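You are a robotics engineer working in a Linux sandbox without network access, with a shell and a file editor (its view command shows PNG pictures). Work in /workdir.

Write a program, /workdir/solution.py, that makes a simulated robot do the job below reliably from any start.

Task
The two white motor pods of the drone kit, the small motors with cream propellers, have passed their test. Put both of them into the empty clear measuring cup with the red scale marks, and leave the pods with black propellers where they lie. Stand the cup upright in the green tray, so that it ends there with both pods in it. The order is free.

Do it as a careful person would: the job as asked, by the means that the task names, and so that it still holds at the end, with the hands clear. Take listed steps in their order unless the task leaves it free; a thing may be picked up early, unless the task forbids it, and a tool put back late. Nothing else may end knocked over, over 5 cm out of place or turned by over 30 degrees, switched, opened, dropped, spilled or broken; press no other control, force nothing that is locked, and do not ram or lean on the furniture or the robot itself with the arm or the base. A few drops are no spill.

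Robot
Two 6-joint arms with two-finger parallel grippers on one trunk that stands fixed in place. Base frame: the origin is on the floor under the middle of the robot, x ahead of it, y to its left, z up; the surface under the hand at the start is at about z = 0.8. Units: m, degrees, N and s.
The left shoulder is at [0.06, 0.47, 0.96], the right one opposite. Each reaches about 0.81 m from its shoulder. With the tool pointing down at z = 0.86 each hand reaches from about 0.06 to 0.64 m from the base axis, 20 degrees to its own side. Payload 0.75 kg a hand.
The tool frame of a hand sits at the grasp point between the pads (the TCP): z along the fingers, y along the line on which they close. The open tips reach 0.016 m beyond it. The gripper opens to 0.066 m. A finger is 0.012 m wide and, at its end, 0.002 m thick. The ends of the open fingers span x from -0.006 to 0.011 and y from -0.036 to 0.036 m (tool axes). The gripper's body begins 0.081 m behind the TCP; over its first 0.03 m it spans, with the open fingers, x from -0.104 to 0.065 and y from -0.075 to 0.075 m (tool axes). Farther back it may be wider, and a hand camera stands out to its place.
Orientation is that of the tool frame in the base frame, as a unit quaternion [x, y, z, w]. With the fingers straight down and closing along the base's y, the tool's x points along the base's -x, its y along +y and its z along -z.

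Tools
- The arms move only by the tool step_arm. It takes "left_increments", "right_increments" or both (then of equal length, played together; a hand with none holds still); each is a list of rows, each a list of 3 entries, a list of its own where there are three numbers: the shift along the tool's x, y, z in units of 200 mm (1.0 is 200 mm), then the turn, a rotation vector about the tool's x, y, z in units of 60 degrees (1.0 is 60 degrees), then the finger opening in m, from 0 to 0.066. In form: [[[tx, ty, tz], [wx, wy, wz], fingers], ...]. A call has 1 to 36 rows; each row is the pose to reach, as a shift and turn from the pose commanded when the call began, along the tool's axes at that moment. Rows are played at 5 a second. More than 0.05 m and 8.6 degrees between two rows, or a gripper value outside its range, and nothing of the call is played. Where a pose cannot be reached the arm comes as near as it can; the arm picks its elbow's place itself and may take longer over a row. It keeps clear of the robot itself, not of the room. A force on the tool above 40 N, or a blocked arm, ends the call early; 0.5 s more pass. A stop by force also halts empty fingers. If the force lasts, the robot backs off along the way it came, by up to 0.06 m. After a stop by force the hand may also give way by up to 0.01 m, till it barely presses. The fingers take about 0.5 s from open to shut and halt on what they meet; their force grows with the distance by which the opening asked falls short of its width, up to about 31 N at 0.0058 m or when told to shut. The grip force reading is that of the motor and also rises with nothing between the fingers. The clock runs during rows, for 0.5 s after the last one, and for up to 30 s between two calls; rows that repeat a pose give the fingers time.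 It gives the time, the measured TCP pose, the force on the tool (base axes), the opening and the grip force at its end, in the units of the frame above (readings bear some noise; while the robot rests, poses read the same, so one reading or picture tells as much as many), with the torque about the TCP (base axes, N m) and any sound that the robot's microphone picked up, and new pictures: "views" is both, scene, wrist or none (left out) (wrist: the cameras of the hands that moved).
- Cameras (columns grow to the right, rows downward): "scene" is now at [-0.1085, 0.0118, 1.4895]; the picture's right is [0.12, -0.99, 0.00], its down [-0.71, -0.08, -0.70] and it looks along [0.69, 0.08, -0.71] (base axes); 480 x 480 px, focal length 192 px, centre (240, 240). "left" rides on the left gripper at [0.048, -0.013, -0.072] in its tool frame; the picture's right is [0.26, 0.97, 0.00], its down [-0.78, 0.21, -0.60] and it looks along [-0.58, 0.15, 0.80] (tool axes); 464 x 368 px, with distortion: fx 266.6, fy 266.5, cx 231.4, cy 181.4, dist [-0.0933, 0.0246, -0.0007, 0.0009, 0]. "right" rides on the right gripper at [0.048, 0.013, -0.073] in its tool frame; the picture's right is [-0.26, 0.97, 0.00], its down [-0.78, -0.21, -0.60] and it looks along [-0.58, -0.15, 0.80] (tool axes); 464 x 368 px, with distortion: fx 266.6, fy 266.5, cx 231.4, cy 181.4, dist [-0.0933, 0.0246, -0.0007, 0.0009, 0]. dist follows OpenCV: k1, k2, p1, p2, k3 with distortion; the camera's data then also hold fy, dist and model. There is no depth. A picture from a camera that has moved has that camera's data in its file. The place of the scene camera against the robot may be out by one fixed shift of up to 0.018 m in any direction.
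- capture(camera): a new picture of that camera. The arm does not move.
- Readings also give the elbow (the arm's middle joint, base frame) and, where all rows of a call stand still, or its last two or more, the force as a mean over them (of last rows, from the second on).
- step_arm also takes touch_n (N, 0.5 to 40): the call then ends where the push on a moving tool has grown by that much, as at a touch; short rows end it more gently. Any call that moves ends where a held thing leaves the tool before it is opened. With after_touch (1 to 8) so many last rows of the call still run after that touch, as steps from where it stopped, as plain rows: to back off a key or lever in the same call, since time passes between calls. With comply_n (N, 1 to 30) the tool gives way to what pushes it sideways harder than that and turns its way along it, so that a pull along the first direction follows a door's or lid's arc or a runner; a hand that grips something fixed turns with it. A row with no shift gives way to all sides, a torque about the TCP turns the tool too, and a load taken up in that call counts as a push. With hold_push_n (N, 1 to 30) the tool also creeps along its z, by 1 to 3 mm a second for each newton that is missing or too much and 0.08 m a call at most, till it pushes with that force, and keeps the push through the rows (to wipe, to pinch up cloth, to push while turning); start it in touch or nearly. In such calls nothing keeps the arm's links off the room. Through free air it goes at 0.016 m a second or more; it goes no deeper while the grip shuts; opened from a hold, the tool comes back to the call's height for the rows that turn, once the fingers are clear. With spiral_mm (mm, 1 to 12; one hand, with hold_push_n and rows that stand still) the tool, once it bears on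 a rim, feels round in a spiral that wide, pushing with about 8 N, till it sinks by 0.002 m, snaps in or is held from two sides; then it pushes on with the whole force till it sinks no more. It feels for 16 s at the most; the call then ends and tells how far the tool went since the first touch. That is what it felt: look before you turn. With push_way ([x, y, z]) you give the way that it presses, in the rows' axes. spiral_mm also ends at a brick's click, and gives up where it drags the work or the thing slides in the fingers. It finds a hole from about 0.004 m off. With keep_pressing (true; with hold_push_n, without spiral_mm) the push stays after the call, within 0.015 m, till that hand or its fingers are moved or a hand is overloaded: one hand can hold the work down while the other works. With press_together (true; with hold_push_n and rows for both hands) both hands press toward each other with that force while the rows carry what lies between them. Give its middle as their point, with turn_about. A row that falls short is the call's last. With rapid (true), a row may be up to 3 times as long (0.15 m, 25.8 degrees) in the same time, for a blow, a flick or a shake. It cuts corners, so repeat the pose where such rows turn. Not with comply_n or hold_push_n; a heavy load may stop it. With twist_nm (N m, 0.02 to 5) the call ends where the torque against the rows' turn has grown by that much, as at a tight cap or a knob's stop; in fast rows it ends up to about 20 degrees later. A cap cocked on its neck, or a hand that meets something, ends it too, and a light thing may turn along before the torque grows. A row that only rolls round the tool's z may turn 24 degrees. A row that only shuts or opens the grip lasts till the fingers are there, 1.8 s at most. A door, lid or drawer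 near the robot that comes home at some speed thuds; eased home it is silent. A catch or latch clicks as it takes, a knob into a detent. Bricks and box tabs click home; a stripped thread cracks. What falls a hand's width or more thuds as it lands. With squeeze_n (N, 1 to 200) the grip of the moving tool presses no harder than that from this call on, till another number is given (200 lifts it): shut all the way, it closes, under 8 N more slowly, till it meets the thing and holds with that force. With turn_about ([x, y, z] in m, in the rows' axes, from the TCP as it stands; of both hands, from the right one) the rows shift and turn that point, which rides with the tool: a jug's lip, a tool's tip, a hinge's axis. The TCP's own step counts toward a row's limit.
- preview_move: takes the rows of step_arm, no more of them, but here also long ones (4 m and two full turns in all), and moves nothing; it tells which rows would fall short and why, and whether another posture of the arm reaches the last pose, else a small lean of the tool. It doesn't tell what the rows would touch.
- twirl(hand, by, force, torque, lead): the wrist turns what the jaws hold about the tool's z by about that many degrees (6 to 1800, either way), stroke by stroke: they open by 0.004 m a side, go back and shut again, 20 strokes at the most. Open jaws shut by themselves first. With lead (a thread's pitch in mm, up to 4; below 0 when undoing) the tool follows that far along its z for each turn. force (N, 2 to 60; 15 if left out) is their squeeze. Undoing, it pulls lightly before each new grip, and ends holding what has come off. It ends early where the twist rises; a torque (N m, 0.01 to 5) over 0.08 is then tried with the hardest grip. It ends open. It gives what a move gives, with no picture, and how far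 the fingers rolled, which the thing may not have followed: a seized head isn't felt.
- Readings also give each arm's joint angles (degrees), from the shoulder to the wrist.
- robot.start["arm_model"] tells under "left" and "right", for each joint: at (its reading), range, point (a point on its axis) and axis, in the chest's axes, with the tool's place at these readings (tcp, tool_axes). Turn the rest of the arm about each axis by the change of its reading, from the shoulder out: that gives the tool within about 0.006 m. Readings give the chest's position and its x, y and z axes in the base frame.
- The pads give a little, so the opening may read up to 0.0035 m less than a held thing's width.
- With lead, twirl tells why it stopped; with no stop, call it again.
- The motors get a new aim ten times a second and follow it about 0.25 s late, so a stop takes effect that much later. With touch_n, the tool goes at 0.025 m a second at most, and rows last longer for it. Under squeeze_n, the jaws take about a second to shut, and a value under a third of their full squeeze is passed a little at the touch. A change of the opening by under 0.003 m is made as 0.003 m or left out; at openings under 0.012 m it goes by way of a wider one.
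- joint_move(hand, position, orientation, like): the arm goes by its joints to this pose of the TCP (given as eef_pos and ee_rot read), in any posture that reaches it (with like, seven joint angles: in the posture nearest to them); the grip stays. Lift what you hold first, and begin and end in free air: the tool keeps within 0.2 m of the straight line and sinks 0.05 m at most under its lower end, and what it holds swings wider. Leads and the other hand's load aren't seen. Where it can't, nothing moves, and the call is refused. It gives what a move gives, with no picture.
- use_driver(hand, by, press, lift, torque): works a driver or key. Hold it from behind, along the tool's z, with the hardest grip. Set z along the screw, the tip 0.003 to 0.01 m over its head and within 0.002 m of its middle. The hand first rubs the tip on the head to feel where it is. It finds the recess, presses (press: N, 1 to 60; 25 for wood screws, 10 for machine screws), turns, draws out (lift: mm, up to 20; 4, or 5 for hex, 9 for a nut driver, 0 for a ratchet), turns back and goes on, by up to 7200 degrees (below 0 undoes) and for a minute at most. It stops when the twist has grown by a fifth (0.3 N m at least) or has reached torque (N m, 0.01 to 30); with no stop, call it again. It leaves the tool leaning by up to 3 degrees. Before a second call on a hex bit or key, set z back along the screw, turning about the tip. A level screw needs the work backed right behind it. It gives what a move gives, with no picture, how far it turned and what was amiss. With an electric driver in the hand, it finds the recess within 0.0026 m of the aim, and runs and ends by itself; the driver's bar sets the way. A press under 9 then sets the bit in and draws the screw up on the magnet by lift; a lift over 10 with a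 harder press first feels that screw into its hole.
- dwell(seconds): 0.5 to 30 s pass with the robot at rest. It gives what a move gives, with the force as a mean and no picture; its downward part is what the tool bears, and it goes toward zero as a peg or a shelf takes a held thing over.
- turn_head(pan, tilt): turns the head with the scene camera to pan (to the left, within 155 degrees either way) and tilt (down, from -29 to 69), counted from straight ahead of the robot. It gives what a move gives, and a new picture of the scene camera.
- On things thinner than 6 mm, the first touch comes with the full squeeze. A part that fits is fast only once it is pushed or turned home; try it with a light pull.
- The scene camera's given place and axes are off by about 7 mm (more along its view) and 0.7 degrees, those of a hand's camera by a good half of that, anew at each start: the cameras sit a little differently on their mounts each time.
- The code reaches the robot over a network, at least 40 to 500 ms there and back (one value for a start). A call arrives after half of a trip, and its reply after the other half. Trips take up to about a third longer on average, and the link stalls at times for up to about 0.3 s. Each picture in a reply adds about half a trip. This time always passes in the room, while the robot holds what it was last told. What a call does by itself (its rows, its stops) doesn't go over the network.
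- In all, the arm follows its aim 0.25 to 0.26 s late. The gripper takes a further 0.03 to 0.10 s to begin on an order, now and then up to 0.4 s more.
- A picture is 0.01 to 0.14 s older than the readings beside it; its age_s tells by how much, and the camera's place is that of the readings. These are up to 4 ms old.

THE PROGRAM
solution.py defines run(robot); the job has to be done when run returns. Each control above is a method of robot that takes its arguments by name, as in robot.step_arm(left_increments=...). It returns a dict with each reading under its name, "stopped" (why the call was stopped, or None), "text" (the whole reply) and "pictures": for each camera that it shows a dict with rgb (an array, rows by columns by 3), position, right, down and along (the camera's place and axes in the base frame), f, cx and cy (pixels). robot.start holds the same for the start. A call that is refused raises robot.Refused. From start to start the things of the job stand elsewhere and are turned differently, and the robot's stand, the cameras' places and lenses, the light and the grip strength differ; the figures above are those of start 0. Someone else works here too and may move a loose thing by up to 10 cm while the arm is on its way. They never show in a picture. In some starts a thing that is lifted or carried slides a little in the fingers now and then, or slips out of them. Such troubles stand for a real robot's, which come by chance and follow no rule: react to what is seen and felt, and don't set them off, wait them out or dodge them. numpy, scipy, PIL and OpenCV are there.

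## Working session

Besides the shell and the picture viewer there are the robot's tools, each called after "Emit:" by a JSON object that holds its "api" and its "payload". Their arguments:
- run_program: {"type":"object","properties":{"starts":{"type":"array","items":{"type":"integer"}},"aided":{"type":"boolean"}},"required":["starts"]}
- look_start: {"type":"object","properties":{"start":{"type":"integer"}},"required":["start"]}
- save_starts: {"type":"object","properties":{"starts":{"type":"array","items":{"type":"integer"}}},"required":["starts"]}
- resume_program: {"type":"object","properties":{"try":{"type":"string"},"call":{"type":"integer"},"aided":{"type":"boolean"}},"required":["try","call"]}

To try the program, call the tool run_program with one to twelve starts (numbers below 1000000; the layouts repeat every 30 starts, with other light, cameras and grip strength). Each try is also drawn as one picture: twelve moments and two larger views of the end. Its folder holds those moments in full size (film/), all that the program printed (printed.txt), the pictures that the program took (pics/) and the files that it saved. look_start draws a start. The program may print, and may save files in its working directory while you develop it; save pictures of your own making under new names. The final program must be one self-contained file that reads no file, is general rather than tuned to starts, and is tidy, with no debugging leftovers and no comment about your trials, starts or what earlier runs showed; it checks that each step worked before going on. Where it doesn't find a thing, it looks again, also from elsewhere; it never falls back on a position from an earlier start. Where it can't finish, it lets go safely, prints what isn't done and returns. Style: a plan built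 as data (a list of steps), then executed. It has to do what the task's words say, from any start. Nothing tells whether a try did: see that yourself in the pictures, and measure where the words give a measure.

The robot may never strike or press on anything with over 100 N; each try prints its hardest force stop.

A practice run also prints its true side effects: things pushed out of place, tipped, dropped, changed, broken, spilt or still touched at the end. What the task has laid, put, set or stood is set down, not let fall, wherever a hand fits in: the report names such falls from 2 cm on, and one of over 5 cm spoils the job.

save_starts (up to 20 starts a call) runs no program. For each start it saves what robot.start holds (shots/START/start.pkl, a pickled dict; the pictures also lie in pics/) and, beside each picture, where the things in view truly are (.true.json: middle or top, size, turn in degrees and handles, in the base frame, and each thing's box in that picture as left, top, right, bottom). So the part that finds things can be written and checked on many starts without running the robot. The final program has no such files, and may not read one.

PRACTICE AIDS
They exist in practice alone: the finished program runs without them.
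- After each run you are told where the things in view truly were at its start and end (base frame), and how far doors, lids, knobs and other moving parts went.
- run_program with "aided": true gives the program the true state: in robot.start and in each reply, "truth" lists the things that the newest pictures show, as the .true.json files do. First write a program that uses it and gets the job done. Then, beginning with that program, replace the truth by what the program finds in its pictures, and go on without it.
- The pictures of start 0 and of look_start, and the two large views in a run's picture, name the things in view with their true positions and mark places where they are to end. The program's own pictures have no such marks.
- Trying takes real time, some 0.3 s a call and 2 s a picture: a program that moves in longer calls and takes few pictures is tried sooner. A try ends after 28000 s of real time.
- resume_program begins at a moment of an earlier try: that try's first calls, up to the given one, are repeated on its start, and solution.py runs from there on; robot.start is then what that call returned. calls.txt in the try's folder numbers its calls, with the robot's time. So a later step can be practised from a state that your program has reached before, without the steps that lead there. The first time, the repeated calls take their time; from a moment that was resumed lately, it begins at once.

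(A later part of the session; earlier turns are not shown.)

Emit:
{"api": "run_program", "payload": {"starts": [429,430,431,434,435,436,437]}}

```text
start 429: the program ran to its end; ended at 404 s after 176 calls; force stops 0; side effects: none; picture: runs/050_start429/film.png
truly, at the start (base frame, m): measuring cup middle [0.395, 0.281, 0.84], turned -121.0 degrees; green pass tray top [0.347, -0.142, 0.803], turned 100.0 degrees; pass tray middle [0.347, -0.142, 0.811], turned 100.0 degrees; arm card middle [0.497, 0.234, 0.804], turned 177.0 degrees; hub power key middle [0.523, 0.423, 0.806], slid to -0.0 (shut 0.0, open 0.002); micro plug middle [0.478, 0.106, 0.802], turned -93.0 degrees; arm card middle [0.532, -0.025, 0.801], turned -88.0 degrees; guide cover middle [0.56, 0.24, 0.803], turned to -0.0 degrees (shut 0.0, open 178.0); build guide middle [0.56, 0.24, 0.802], turned -86.0 degrees; zip bag middle [0.508, 0.118, 0.803], its own corners [[0.462, 0.15, 0.804], [0.458, 0.092, 0.805], [0.552, 0.086, 0.802], [0.556, 0.144, 0.805]], 100% lying open; parts list middle [0.565, 0.239, 0.8], its own corners [[0.487, 0.287, 0.8], [0.494, 0.18, 0.8], [0.644, 0.19, 0.8], [0.636, 0.298, 0.8]], 100% lying open; charging lead middle [0.507, 0.12, 0.801]; flight hub middle [0.55, 0.45, 0.809], turned -90.0 degrees; arm card middle [0.591, 0.231, 0.806], turned 180.0 degrees; arm card middle [0.597, 0.242, 0.804], turned -180.0 degrees; drone canopy middle [0.618, 0.061, 0.809], turned -90.0 degrees
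truly, at the end (base frame, m): white clockwise motor pod middle [0.346, -0.143, 0.876], turned -160.0 degrees; measuring cup middle [0.346, -0.142, 0.844], turned -124.0 degrees; white clockwise motor pod middle [0.343, -0.142, 0.866], turned -122.0 degrees; green pass tray top [0.347, -0.142, 0.803], turned 100.0 degrees; charger start key middle [0.603, -0.436, 0.833], slid to -0.0 (shut 0.0, open 0.002); guide cover middle [0.56, 0.24, 0.803], turned to -0.0 degrees (shut 0.0, open 178.0); arm card middle [0.591, 0.231, 0.806], turned 180.0 degrees; arm card middle [0.497, 0.234, 0.804], turned 177.0 degrees; cell charger middle [0.64, -0.4, 0.817], turned -90.0 degrees; mixing pot middle [0.7, 0.3, 0.82], turned -90.0 degrees; flight cell middle [0.518, -0.458, 0.804], turned 19.0 degrees; flight cell middle [0.51, -0.402, 0.804], turned 6.0 degrees; flight hub middle [0.55, 0.45, 0.809], turned -90.0 degrees; flight cell middle [0.51, -0.514, 0.804], turned 32.0 degrees; wire reel middle [0.867, -0.406, 1.2], turned -90.0 degrees; spare anticlockwise propeller middle [0.57, -0.616, 0.807], turned -89.0 degrees
truly, parts that move: hub power key slides from 0 (shut) to 2 (open) mm: -0 at the start, -0 to -0 on the way, -0 at the end; guide cover turns from 0 (shut) to 178 (open) degrees: -0 at the start, -0 to -0 on the way, -0 at the end; throttle dial turns from 0 (shut) to 120 (open) degrees: 0 at the start, 0 to 0 on the way, 0 at the end; bottom third parts cabinet drawer slides from 0 (shut) to 125 (open) mm: 0 at the start, 0 to 0 on the way, 0 at the end; test key slides from 0 (shut) to 2 (open) mm: -0 at the start, -0 to -0 on the way, -0 at the end; propeller turns from 0 (shut) to 360 (open) degrees: 1.3 at the start, 1.3 to 1.3 on the way, 1.3 at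 the end; propeller turns from 0 (shut) to 360 (open) degrees: 0 at the start, 0 to 0 on the way, 0 at the end; charger mode slider slides from 0 (shut) to 32 (open) mm: 0 at the start, 0 to 0 on the way, 0 at the end
Both white pods are in the cup, and the cup stands in the tray.

start 430: the program ran to its end; ended at 414 s after 173 calls; force stops 0; side effects: none; picture: runs/050_start430/film.png
truly, at the start (base frame, m): white clockwise motor pod middle [0.654, 0.069, 0.82], turned 2.0 degrees; measuring cup middle [0.414, 0.01, 0.84], turned -49.0 degrees; green pass tray top [0.267, -0.1, 0.803], turned 13.0 degrees; pass tray middle [0.267, -0.1, 0.811], turned 13.0 degrees; arm card middle [0.497, 0.134, 0.804], turned 177.0 degrees; zip bag middle [0.508, 0.018, 0.803], its own corners [[0.462, 0.05, 0.804], [0.458, -0.008, 0.805], [0.552, -0.014, 0.802], [0.556, 0.044, 0.805]], 100% lying open; guide cover middle [0.56, 0.141, 0.803], turned to -0.0 degrees (shut 0.0, open 178.0); build guide middle [0.56, 0.141, 0.802], turned -86.0 degrees; arm card middle [0.532, -0.124, 0.801], turned -88.0 degrees; hub power key middle [0.523, 0.323, 0.806], slid to -0.0 (shut 0.0, open 0.002); arm card middle [0.591, 0.131, 0.806], turned 180.0 degrees; black anticlockwise motor pod middle [0.589, 0.066, 0.821], turned 87.0 degrees; arm card middle [0.597, 0.142, 0.804], turned -180.0 degrees; propeller middle [0.601, 0.084, 0.806], turned to 1.3 degrees (shut 0.0, open 360.0); throttle dial middle [0.6, -0.32, 0.852], turned to 0.0 degrees (shut 0.0, open 120.0); flight hub middle [0.55, 0.35, 0.809], turned -90.0 degrees
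truly, at the end (base frame, m): white clockwise motor pod middle [0.268, -0.097, 0.876], turned -176.0 degrees; measuring cup middle [0.265, -0.101, 0.844], turned -50.0 degrees; white clockwise motor pod middle [0.261, -0.099, 0.866], turned -116.0 degrees; flight hub middle [0.55, 0.35, 0.809], turned -90.0 degrees; guide cover middle [0.56, 0.141, 0.803], turned to -0.0 degrees (shut 0.0, open 178.0); arm card middle [0.591, 0.131, 0.806], turned 180.0 degrees; arm card middle [0.497, 0.134, 0.804], turned 177.0 degrees; mixing pot middle [0.7, 0.2, 0.82], turned -90.0 degrees; charger mode slider middle [0.602, -0.466, 0.838], slid to 0.0 (shut 0.0, open 0.032); flight cell middle [0.518, -0.446, 0.804], turned -7.0 degrees; flight cell middle [0.51, -0.502, 0.804], turned 6.0 degrees; throttle dial middle [0.6, -0.32, 0.852], turned to 0.0 degrees (shut 0.0, open 120.0); charger start key middle [0.603, -0.536, 0.833], slid to -0.0 (shut 0.0, open 0.002); flight cell middle [0.518, -0.558, 0.804], turned 19.0 degrees; track tester middle [0.77, 0.32, 0.827], turned -90.0 degrees; cell charger middle [0.64, -0.5, 0.817], turned -90.0 degrees
truly, parts that move: guide cover turns from 0 (shut) to 178 (open) degrees: -0 at the start, -0 to -0 on the way, -0 at the end; hub power key slides from 0 (shut) to 2 (open) mm: -0 at the start, -0 to -0 on the way, -0 at the end; propeller turns from 0 (shut) to 360 (open) degrees: 1.3 at the start, 0 to 9.1 on the way, 8.8 at the end; throttle dial turns from 0 (shut) to 120 (open) degrees: 0 at the start, 0 to 0 on the way, 0 at the end; test key slides from 0 (shut) to 2 (open) mm: -0 at the start, -0 to -0 on the way, -0 at the end; charger mode slider slides from 0 (shut) to 32 (open) mm: 0 at the start, 0 to 0 on the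 way, 0 at the end; thrust stand switch turns from 0 (shut) to 24 (open) degrees: 0 at the start, 0 to 0 on the way, 0 at the end; propeller turns from 0 (shut) to 360 (open) degrees: 0 at the start, 0 to 0 on the way, 0 at the end
Both white pods are in the cup, and the cup stands in the tray.

start 431: the program ran to its end; ended at 588 s after 213 calls; force stops 6, the hardest at 40 N; side effects: none; picture: runs/050_start431/film.png
truly, at the start (base frame, m): measuring cup middle [0.227, 0.045, 0.84], turned 178.0 degrees; white clockwise motor pod middle [0.578, 0.002, 0.816], turned -63.0 degrees; green pass tray top [0.388, -0.19, 0.803], turned -97.0 degrees; pass tray middle [0.388, -0.19, 0.811], turned -97.0 degrees; torn arm card middle [0.515, 0.628, 0.801], turned -96.0 degrees; arm card middle [0.532, -0.124, 0.801], turned -88.0 degrees; zip bag middle [0.508, 0.018, 0.803], its own corners [[0.462, 0.05, 0.804], [0.458, -0.008, 0.805], [0.552, -0.014, 0.802], [0.556, 0.044, 0.805]], 100% lying open; throttle dial middle [0.6, -0.32, 0.852], turned to 0.0 degrees (shut 0.0, open 120.0); reject tray middle [0.64, 0.8, 0.811], turned -90.0 degrees; remote throttle middle [0.642, 0.552, 0.836], slid to 0.0 (shut 0.0, open 0.036); thrust stand middle [0.63, -0.28, 0.846], turned -90.0 degrees; drone canopy middle [0.618, -0.039, 0.809], turned -90.0 degrees; thrust stand switch middle [0.666, -0.232, 0.841], turned to 0.0 degrees (shut 0.0, open 24.0); arm card middle [0.497, 0.134, 0.804], turned 177.0 degrees
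truly, at the end (base frame, m): white clockwise motor pod middle [0.387, -0.196, 0.877], turned -150.0 degrees; measuring cup middle [0.387, -0.194, 0.844], turned -163.0 degrees; white clockwise motor pod middle [0.384, -0.196, 0.866], turned -111.0 degrees; green pass tray top [0.388, -0.19, 0.803], turned -97.0 degrees; flight hub middle [0.55, 0.35, 0.809], turned -90.0 degrees; flight cell middle [0.518, -0.446, 0.804], turned -7.0 degrees; charger mode slider middle [0.602, -0.466, 0.838], slid to 0.0 (shut 0.0, open 0.032); flight cell middle [0.51, -0.502, 0.804], turned 6.0 degrees; guide cover middle [0.56, 0.141, 0.803], turned to -0.0 degrees (shut 0.0, open 178.0); arm card middle [0.597, 0.142, 0.804], turned -180.0 degrees; mixing pot middle [0.7, 0.2, 0.82], turned -90.0 degrees; throttle dial middle [0.6, -0.32, 0.852], turned to 0.0 degrees (shut 0.0, open 120.0); arm card middle [0.591, 0.131, 0.806], turned 180.0 degrees; arm card middle [0.497, 0.134, 0.804], turned 177.0 degrees; charger start key middle [0.603, -0.536, 0.833], slid to -0.0 (shut 0.0, open 0.002); flight cell middle [0.518, -0.558, 0.804], turned 19.0 degrees
truly, parts that move: throttle dial turns from 0 (shut) to 120 (open) degrees: 0 at the start, 0 to 0 on the way, 0 at the end; remote throttle slides from 0 (shut) to 36 (open) mm: 0 at the start, 0 to 0 on the way, 0 at the end; thrust stand switch turns from 0 (shut) to 24 (open) degrees: 0 at the start, 0 to 0 on the way, 0 at the end; guide cover turns from 0 (shut) to 178 (open) degrees: -0 at the start, -0 to -0 on the way, -0 at the end; propeller turns from 0 (shut) to 360 (open) degrees: 1.3 at the start, 0 to 16.9 on the way, 0.2 at the end; charger mode slider slides from 0 (shut) to 32 (open) mm: 0 at the start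, 0 to 0 on the way, 0 at the end; hub power key slides from 0 (shut) to 2 (open) mm: -0 at the start, -0 to -0 on the way, -0 at the end; propeller turns from 0 (shut) to 360 (open) degrees: 0 at the start, 0 to 0.2 on the way, 0.2 at the end
Both white pods are in the cup, and the cup stands in the tray.

start 434: the program ran to its end; ended at 536 s after 199 calls; force stops 1, the hardest at 40 N; side effects: none; picture: runs/050_start434/film.png
truly, at the start (base frame, m): white clockwise motor pod middle [0.704, 0.169, 0.82], turned 2.0 degrees; measuring cup middle [0.443, 0.131, 0.84], turned -124.0 degrees; white clockwise motor pod middle [0.628, 0.102, 0.816], turned -63.0 degrees; green pass tray top [0.306, 0.015, 0.803], turned -145.0 degrees; pass tray middle [0.306, 0.015, 0.811], turned -145.0 degrees; micro plug middle [0.528, 0.106, 0.802], turned -93.0 degrees; arm card middle [0.547, 0.234, 0.804], turned 177.0 degrees; arm card middle [0.582, -0.024, 0.801], turned -88.0 degrees; zip bag middle [0.558, 0.118, 0.803], its own corners [[0.512, 0.15, 0.804], [0.508, 0.092, 0.805], [0.602, 0.086, 0.802], [0.606, 0.144, 0.805]], 100% lying open; charging lead middle [0.557, 0.12, 0.801]; USB plug middle [0.568, 0.124, 0.803], turned -124.0 degrees; guide cover middle [0.61, 0.241, 0.803], turned to -0.0 degrees (shut 0.0, open 178.0); build guide middle [0.61, 0.241, 0.802], turned -86.0 degrees; propeller middle [0.636, 0.123, 0.821], turned to 0.0 degrees (shut 0.0, open 360.0)
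truly, at the end (base frame, m): white clockwise motor pod middle [0.306, 0.011, 0.875], turned -153.0 degrees; measuring cup middle [0.306, 0.012, 0.844], turned -127.0 degrees; white clockwise motor pod middle [0.298, 0.015, 0.865], turned -119.0 degrees; green pass tray top [0.306, 0.015, 0.803], turned -145.0 degrees; arm card middle [0.547, 0.234, 0.804], turned 177.0 degrees; guide cover middle [0.61, 0.241, 0.803], turned to -0.0 degrees (shut 0.0, open 178.0); arm card middle [0.641, 0.231, 0.806], turned 180.0 degrees; charger start key middle [0.653, -0.436, 0.833], slid to -0.0 (shut 0.0, open 0.002); charger mode slider middle [0.652, -0.366, 0.838], slid to 0.0 (shut 0.0, open 0.032); flight cell middle [0.56, -0.402, 0.804], turned 6.0 degrees; flight cell middle [0.568, -0.458, 0.804], turned 19.0 degrees; flight cell middle [0.56, -0.514, 0.804], turned 32.0 degrees; flight cell middle [0.568, -0.346, 0.804], turned -7.0 degrees; zip bag middle [0.558, 0.118, 0.803], its own corners [[0.512, 0.15, 0.804], [0.508, 0.092, 0.805], [0.602, 0.086, 0.804], [0.605, 0.144, 0.806]], 100% lying open; charging lead middle [0.557, 0.12, 0.802]; flight hub middle [0.6, 0.45, 0.809], turned -90.0 degrees
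truly, parts that move: guide cover turns from 0 (shut) to 178 (open) degrees: -0 at the start, -0 to -0 on the way, -0 at the end; propeller turns from 0 (shut) to 360 (open) degrees: 0 at the start, 0 to 41.9 on the way, -0 at the end; throttle dial turns from 0 (shut) to 120 (open) degrees: 0 at the start, 0 to 0 on the way, 0 at the end; propeller turns from 0 (shut) to 360 (open) degrees: 1.3 at the start, 1.3 to 1.3 on the way, 1.3 at the end; propeller turns from 0 (shut) to 360 (open) degrees: 0 at the start, 0 to 0 on the way, 0 at the end; hub power key slides from 0 (shut) to 2 (open) mm: -0 at the start, -0 to -0 on the way, -0 at the end; charger mode slider slides from 0 (shut) to 32 (open) mm: 0 at the start, 0 to 0 on the way, 0 at the end; thrust stand switch turns from 0 (shut) to 24 (open) degrees: 0 at the start, 0 to 0 on the way, 0 at the end
Both white pods are in the cup, and the cup stands in the tray.

start 435: the program ran to its end; ended at 518 s after 212 calls; force stops 0; side effects: none; picture: runs/050_start435/film.png
truly, at the start (base frame, m): white clockwise motor pod middle [0.654, 0.119, 0.82], turned 2.0 degrees; measuring cup middle [0.397, -0.015, 0.84], turned -100.0 degrees; white clockwise motor pod middle [0.578, 0.052, 0.816], turned -63.0 degrees; green pass tray top [0.356, -0.193, 0.803], turned -28.0 degrees; pass tray middle [0.356, -0.193, 0.811], turned -28.0 degrees; torn arm card middle [0.516, 0.678, 0.801], turned -96.0 degrees; arm card middle [0.532, -0.075, 0.801], turned -88.0 degrees; throttle dial middle [0.6, -0.27, 0.852], turned to 0.0 degrees (shut 0.0, open 120.0); zip bag middle [0.508, 0.068, 0.803], its own corners [[0.462, 0.1, 0.804], [0.458, 0.042, 0.805], [0.552, 0.036, 0.802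], [0.556, 0.094, 0.805]], 100% lying open; remote throttle middle [0.642, 0.602, 0.836], slid to 0.0 (shut 0.0, open 0.036); charging lead middle [0.507, 0.07, 0.801]; thrust stand middle [0.63, -0.23, 0.846], turned -90.0 degrees; remote power key middle [0.643, 0.548, 0.831], slid to -0.0 (shut 0.0, open 0.002); thrust stand switch middle [0.666, -0.182, 0.841], turned to 0.0 degrees (shut 0.0, open 24.0); reject tray middle [0.64, 0.85, 0.811], turned -90.0 degrees; drone canopy middle [0.618, 0.011, 0.809], turned -90.0 degrees
truly, at the end (base frame, m): white clockwise motor pod middle [0.359, -0.191, 0.877], turned -161.0 degrees; measuring cup middle [0.358, -0.193, 0.844], turned -114.0 degrees; white clockwise motor pod middle [0.352, -0.19, 0.865], turned -116.0 degrees; green pass tray top [0.356, -0.193, 0.803], turned -28.0 degrees; flight hub middle [0.55, 0.4, 0.809], turned -90.0 degrees; guide cover middle [0.56, 0.19, 0.803], turned to -0.0 degrees (shut 0.0, open 178.0); arm card middle [0.597, 0.192, 0.804], turned -180.0 degrees; arm card middle [0.591, 0.181, 0.806], turned 180.0 degrees; arm card middle [0.497, 0.184, 0.804], turned 177.0 degrees; charger mode slider middle [0.602, -0.416, 0.838], slid to 0.0 (shut 0.0, open 0.032); mixing pot middle [0.7, 0.25, 0.82], turned -90.0 degrees; flight cell middle [0.51, -0.452, 0.804], turned 6.0 degrees; flight cell middle [0.518, -0.396, 0.804], turned -7.0 degrees; charger start key middle [0.603, -0.486, 0.833], slid to -0.0 (shut 0.0, open 0.002); flight cell middle [0.518, -0.508, 0.804], turned 19.0 degrees; black anticlockwise motor pod middle [0.589, 0.116, 0.821], turned 87.0 degrees
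truly, parts that move: throttle dial turns from 0 (shut) to 120 (open) degrees: 0 at the start, 0 to 0 on the way, 0 at the end; remote throttle slides from 0 (shut) to 36 (open) mm: 0 at the start, 0 to 0 on the way, 0 at the end; remote power key slides from 0 (shut) to 2 (open) mm: -0 at the start, -0 to -0 on the way, -0 at the end; thrust stand switch turns from 0 (shut) to 24 (open) degrees: 0 at the start, 0 to 0 on the way, 0 at the end; charger mode slider slides from 0 (shut) to 32 (open) mm: 0 at the start, 0 to 0 on the way, 0 at the end; pair key slides from 0 (shut) to 2 (open) mm: -0 at the start, -0 to -0 on the way, -0 at the end; guide cover turns from 0 (shut) to 178 (open) degrees: -0 at the start, -0 to -0 on the way, -0 at the end; hub power key slides from 0 (shut) to 2 (open) mm: -0 at the start, -0 to -0 on the way, -0 at the end
Trying to put it into the cup: the cup may have been moved.
Both white pods are in the cup, and the cup stands in the tray.

start 436: the program ran to its end; ended at 389 s after 171 calls; force stops 0; side effects: none; picture: runs/050_start436/film.png
truly, at the start (base frame, m): white clockwise motor pod middle [0.704, 0.119, 0.82], turned 2.0 degrees; measuring cup middle [0.307, -0.01, 0.84], turned 87.0 degrees; white clockwise motor pod middle [0.628, 0.052, 0.816], turned -63.0 degrees; green pass tray top [0.463, -0.077, 0.803], turned -174.0 degrees; pass tray middle [0.463, -0.077, 0.811], turned -174.0 degrees; arm card middle [0.547, 0.184, 0.804], turned 177.0 degrees; zip bag middle [0.558, 0.068, 0.803], its own corners [[0.512, 0.1, 0.804], [0.508, 0.042, 0.805], [0.602, 0.036, 0.802], [0.606, 0.094, 0.805]], 100% lying open; charging lead middle [0.557, 0.07, 0.801]; USB plug middle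 [0.568, 0.074, 0.803], turned -124.0 degrees; guide cover middle [0.61, 0.191, 0.803], turned to -0.0 degrees (shut 0.0, open 178.0); build guide middle [0.61, 0.191, 0.802], turned -86.0 degrees; arm card middle [0.582, -0.074, 0.801], turned -88.0 degrees; propeller middle [0.636, 0.073, 0.821], turned to 0.0 degrees (shut 0.0, open 360.0); black anticlockwise motor pod middle [0.639, 0.116, 0.821], turned 87.0 degrees; arm card middle [0.641, 0.181, 0.806], turned 180.0 degrees; arm card middle [0.647, 0.192, 0.804], turned -180.0 degrees
truly, at the end (base frame, m): white clockwise motor pod middle [0.47, -0.071, 0.876], turned -157.0 degrees; measuring cup middle [0.468, -0.078, 0.844], turned 87.0 degrees; white clockwise motor pod middle [0.465, -0.079, 0.866], turned -94.0 degrees; green pass tray top [0.463, -0.077, 0.803], turned -174.0 degrees; arm card middle [0.547, 0.184, 0.804], turned 177.0 degrees; flight hub middle [0.6, 0.4, 0.809], turned -90.0 degrees; guide cover middle [0.61, 0.191, 0.803], turned to -0.0 degrees (shut 0.0, open 178.0); arm card middle [0.641, 0.181, 0.806], turned 180.0 degrees; flight cell middle [0.56, -0.452, 0.804], turned 6.0 degrees; flight cell middle [0.568, -0.396, 0.804], turned -7.0 degrees; flight cell middle [0.568, -0.508, 0.804], turned 19.0 degrees; mixing pot middle [0.75, 0.25, 0.82], turned -90.0 degrees; charger mode slider middle [0.652, -0.416, 0.838], slid to 0.0 (shut 0.0, open 0.032); flight cell middle [0.56, -0.564, 0.804], turned 32.0 degrees; USB plug middle [0.568, 0.074, 0.803], turned -124.0 degrees; charging lead middle [0.557, 0.07, 0.801]
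truly, parts that move: guide cover turns from 0 (shut) to 178 (open) degrees: -0 at the start, -0 to -0 on the way, -0 at the end; propeller turns from 0 (shut) to 360 (open) degrees: 0 at the start, 0 to 14.7 on the way, 0 at the end; charger mode slider slides from 0 (shut) to 32 (open) mm: 0 at the start, 0 to 0 on the way, 0 at the end; throttle dial turns from 0 (shut) to 120 (open) degrees: 0 at the start, 0 to 0 on the way, 0 at the end; hub power key slides from 0 (shut) to 2 (open) mm: -0 at the start, -0 to -0 on the way, -0 at the end; thrust stand switch turns from 0 (shut) to 24 (open) degrees: 0 at the start, 0 to 0 on the way, 0 at the end; propeller turns from 0 (shut) to 360 (open) degrees: 0 at the start, 0 to 0.9 on the way, 0.9 at the end; propeller turns from 0 (shut) to 360 (open) degrees: 0 at the start, 0 to 0 on the way, 0 at the end
Both white pods are in the cup, and the cup stands in the tray.

start 437: the program ran to its end; ended at 524 s after 210 calls; force stops 0; side effects: none; picture: runs/050_start437/film.png
truly, at the start (base frame, m): white clockwise motor pod middle [0.654, 0.119, 0.82], turned 2.0 degrees; measuring cup middle [0.306, 0.142, 0.84], turned 126.0 degrees; white clockwise motor pod middle [0.578, 0.052, 0.816], turned -63.0 degrees; green pass tray top [0.334, -0.035, 0.803], turned -124.0 degrees; pass tray middle [0.334, -0.035, 0.811], turned -124.0 degrees; arm card middle [0.532, -0.075, 0.801], turned -88.0 degrees; zip bag middle [0.508, 0.068, 0.803], its own corners [[0.462, 0.1, 0.804], [0.458, 0.042, 0.805], [0.552, 0.036, 0.802], [0.556, 0.094, 0.805]], 100% lying open; charging lead middle [0.507, 0.07, 0.801]; arm card middle [0.497, 0.184, 0.804], turned 177.0 degrees; propeller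 middle [0.586, 0.073, 0.821], turned to 0.0 degrees (shut 0.0, open 360.0); drone canopy middle [0.618, 0.011, 0.809], turned -90.0 degrees; guide cover middle [0.56, 0.19, 0.803], turned to -0.0 degrees (shut 0.0, open 178.0); build guide middle [0.56, 0.19, 0.802], turned -86.0 degrees; throttle dial middle [0.6, -0.27, 0.852], turned to 0.0 degrees (shut 0.0, open 120.0); parts list middle [0.565, 0.189, 0.8], its own corners [[0.487, 0.237, 0.8], [0.494, 0.13, 0.8], [0.644, 0.14, 0.8], [0.636, 0.248, 0.8]], 100% lying open; hub power key middle [0.523, 0.373, 0.806], slid to -0.0 (shut 0.0, open 0.002)
truly, at the end (base frame, m): white clockwise motor pod middle [0.329, -0.03, 0.876], turned -168.0 degrees; measuring cup middle [0.326, -0.035, 0.844], turned 124.0 degrees; white clockwise motor pod middle [0.322, -0.031, 0.865], turned -115.0 degrees; green pass tray top [0.334, -0.035, 0.803], turned -124.0 degrees; flight hub middle [0.55, 0.4, 0.809], turned -90.0 degrees; charger mode slider middle [0.602, -0.416, 0.838], slid to 0.0 (shut 0.0, open 0.032); guide cover middle [0.56, 0.19, 0.803], turned to -0.0 degrees (shut 0.0, open 178.0); arm card middle [0.591, 0.181, 0.806], turned 180.0 degrees; arm card middle [0.497, 0.184, 0.804], turned 177.0 degrees; charger start key middle [0.603, -0.486, 0.833], slid to -0.0 (shut 0.0, open 0.002); mixing pot middle [0.7, 0.25, 0.82], turned -90.0 degrees; flight cell middle [0.51, -0.452, 0.804], turned 6.0 degrees; flight cell middle [0.518, -0.396, 0.804], turned -7.0 degrees; flight cell middle [0.518, -0.508, 0.804], turned 19.0 degrees; black anticlockwise motor pod middle [0.589, 0.116, 0.821], turned 87.0 degrees; cell charger middle [0.64, -0.45, 0.817], turned -90.0 degrees
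truly, parts that move: propeller turns from 0 (shut) to 360 (open) degrees: 0 at the start, 0 to 16.1 on the way, 2.6 at the end; guide cover turns from 0 (shut) to 178 (open) degrees: -0 at the start, -0 to -0 on the way, -0 at the end; throttle dial turns from 0 (shut) to 120 (open) degrees: 0 at the start, 0 to 0 on the way, 0 at the end; hub power key slides from 0 (shut) to 2 (open) mm: -0 at the start, -0 to -0 on the way, -0 at the end; thrust stand switch turns from 0 (shut) to 24 (open) degrees: 0 at the start, 0 to 0 on the way, 0 at the end; charger mode slider slides from 0 (shut) to 32 (open) mm: 0 at the start, 0 to 0 on the way, 0 at the end; propeller turns from 0 (shut) to 360 (open) degrees: 1.3 at the start, 1.3 to 1.3 on the way, 1.3 at the end; propeller turns from 0 (shut) to 360 (open) degrees: 0 at the start, 0 to 0 on the way, 0 at the end
Trying to take hold of the cup: the cup may have been moved.
Trying to take hold of the cup: the cup may have been moved.
Trying to find the cup and see what is in it: the cup has been moved.
Both white pods are in the cup, and the cup stands in the tray.
```

View /workdir/runs/050_start431/film.png

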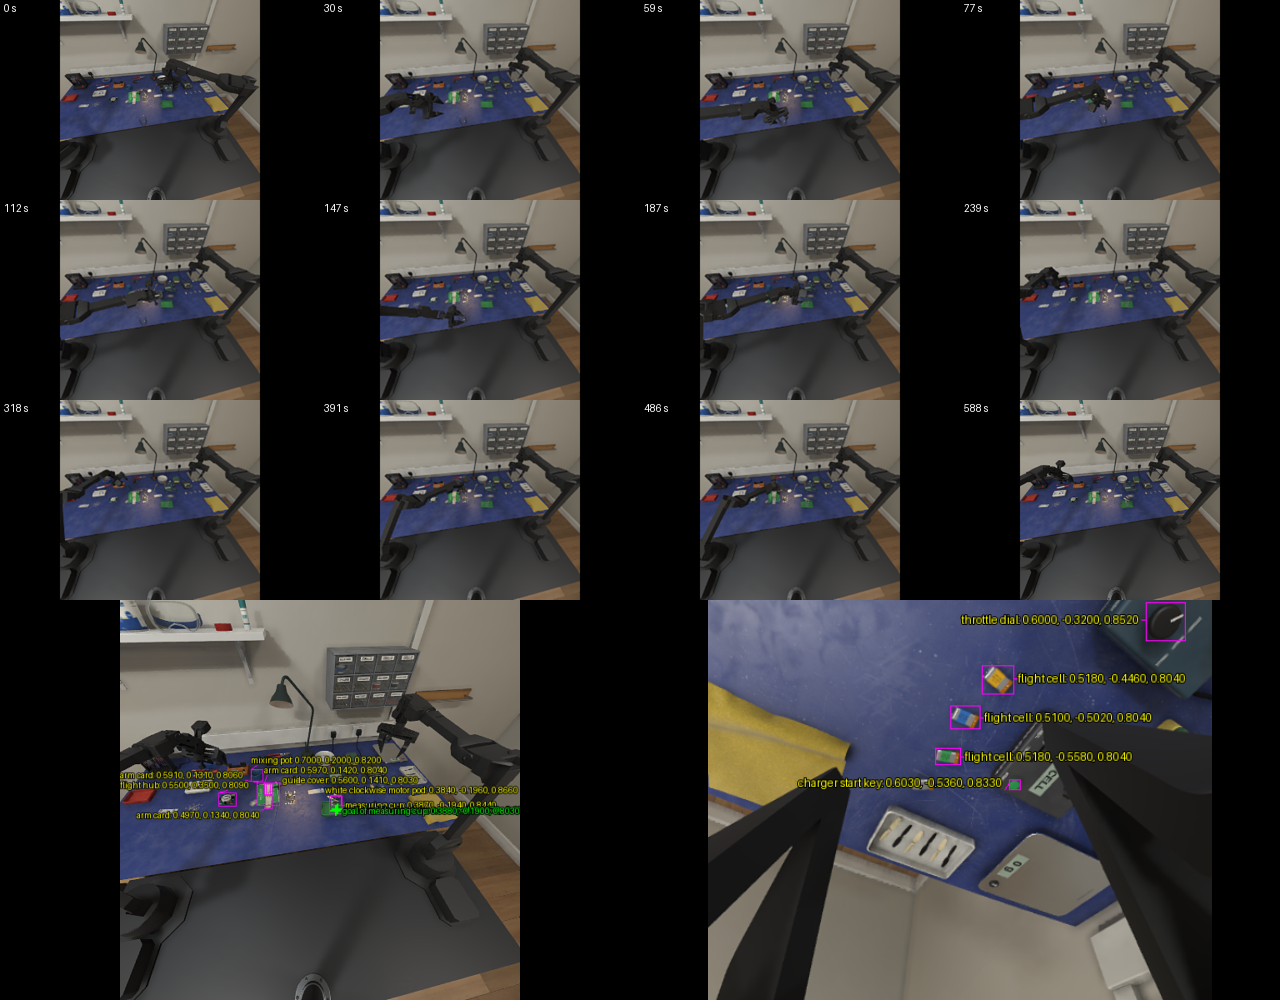

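```bash
cd /workdir; ls runs/050_start431; head -c 1200 runs/050_start431/calls.txt; echo; echo ...; grep -n -i -E "stop|force" runs/050_start431/calls.txt | cut -c1-260 | head -20; echo; grep -n -i -E "stop|force" runs/050_start434/calls.txt | cut -c1-260 | head
```

```text
calls.txt
film
film.png
pics
printed.txt
solution.py
1 0.9 s joint_move
2 3.9 s step_arm
3 4.9 s joint_move
4 10.2 s step_arm
5 13.6 s step_arm
6 13.9 s capture
7 18.9 s step_arm
8 19.2 s capture
9 24.6 s step_arm
10 24.9 s capture
11 29.8 s step_arm
12 30.1 s capture
13 32.7 s step_arm
14 33.0 s capture
15 36.1 s step_arm
16 36.4 s capture
17 39.2 s step_arm
18 39.5 s capture
19 42.2 s step_arm
20 42.5 s capture
21 45.4 s step_arm
22 45.7 s capture
23 53.2 s step_arm
24 53.5 s capture
25 59.2 s step_arm
26 62.2 s step_arm
27 62.5 s capture
28 66.6 s step_arm
29 66.9 s capture
30 71.6 s step_arm
31 71.8 s capture
32 76.7 s step_arm
33 77.0 s capture
34 87.4 s step_arm
35 92.6 s step_arm
36 94.2 s step_arm
37 94.5 s capture
38 99.3 s step_arm
39 99.6 s capture
40 104.2 s step_arm
41 104.5 s capture
42 111.6 s step_arm
43 116.9 s step_arm
44 122.2 s step_arm
45 125.8 s step_arm
46 126.1 s capture
47 131.3 s step_arm
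48 134.1 s step_arm
49 135.7 s step_arm
50 136.0 s capture
51 139.0 s step_arm
52 141.4 s step_arm
53 144.4 s step_arm
54 147.3 s step_arm
55 151.8 s step_arm
56 155.2 s step_arm
57 155.5 s capture
58 158.2 s step_arm
59 160.0 s step_arm
60 162.7 s step_arm
61 166.1 s step_arm
62 168.1 s step_arm
63 173.4 s step_arm
64 176.
...
```

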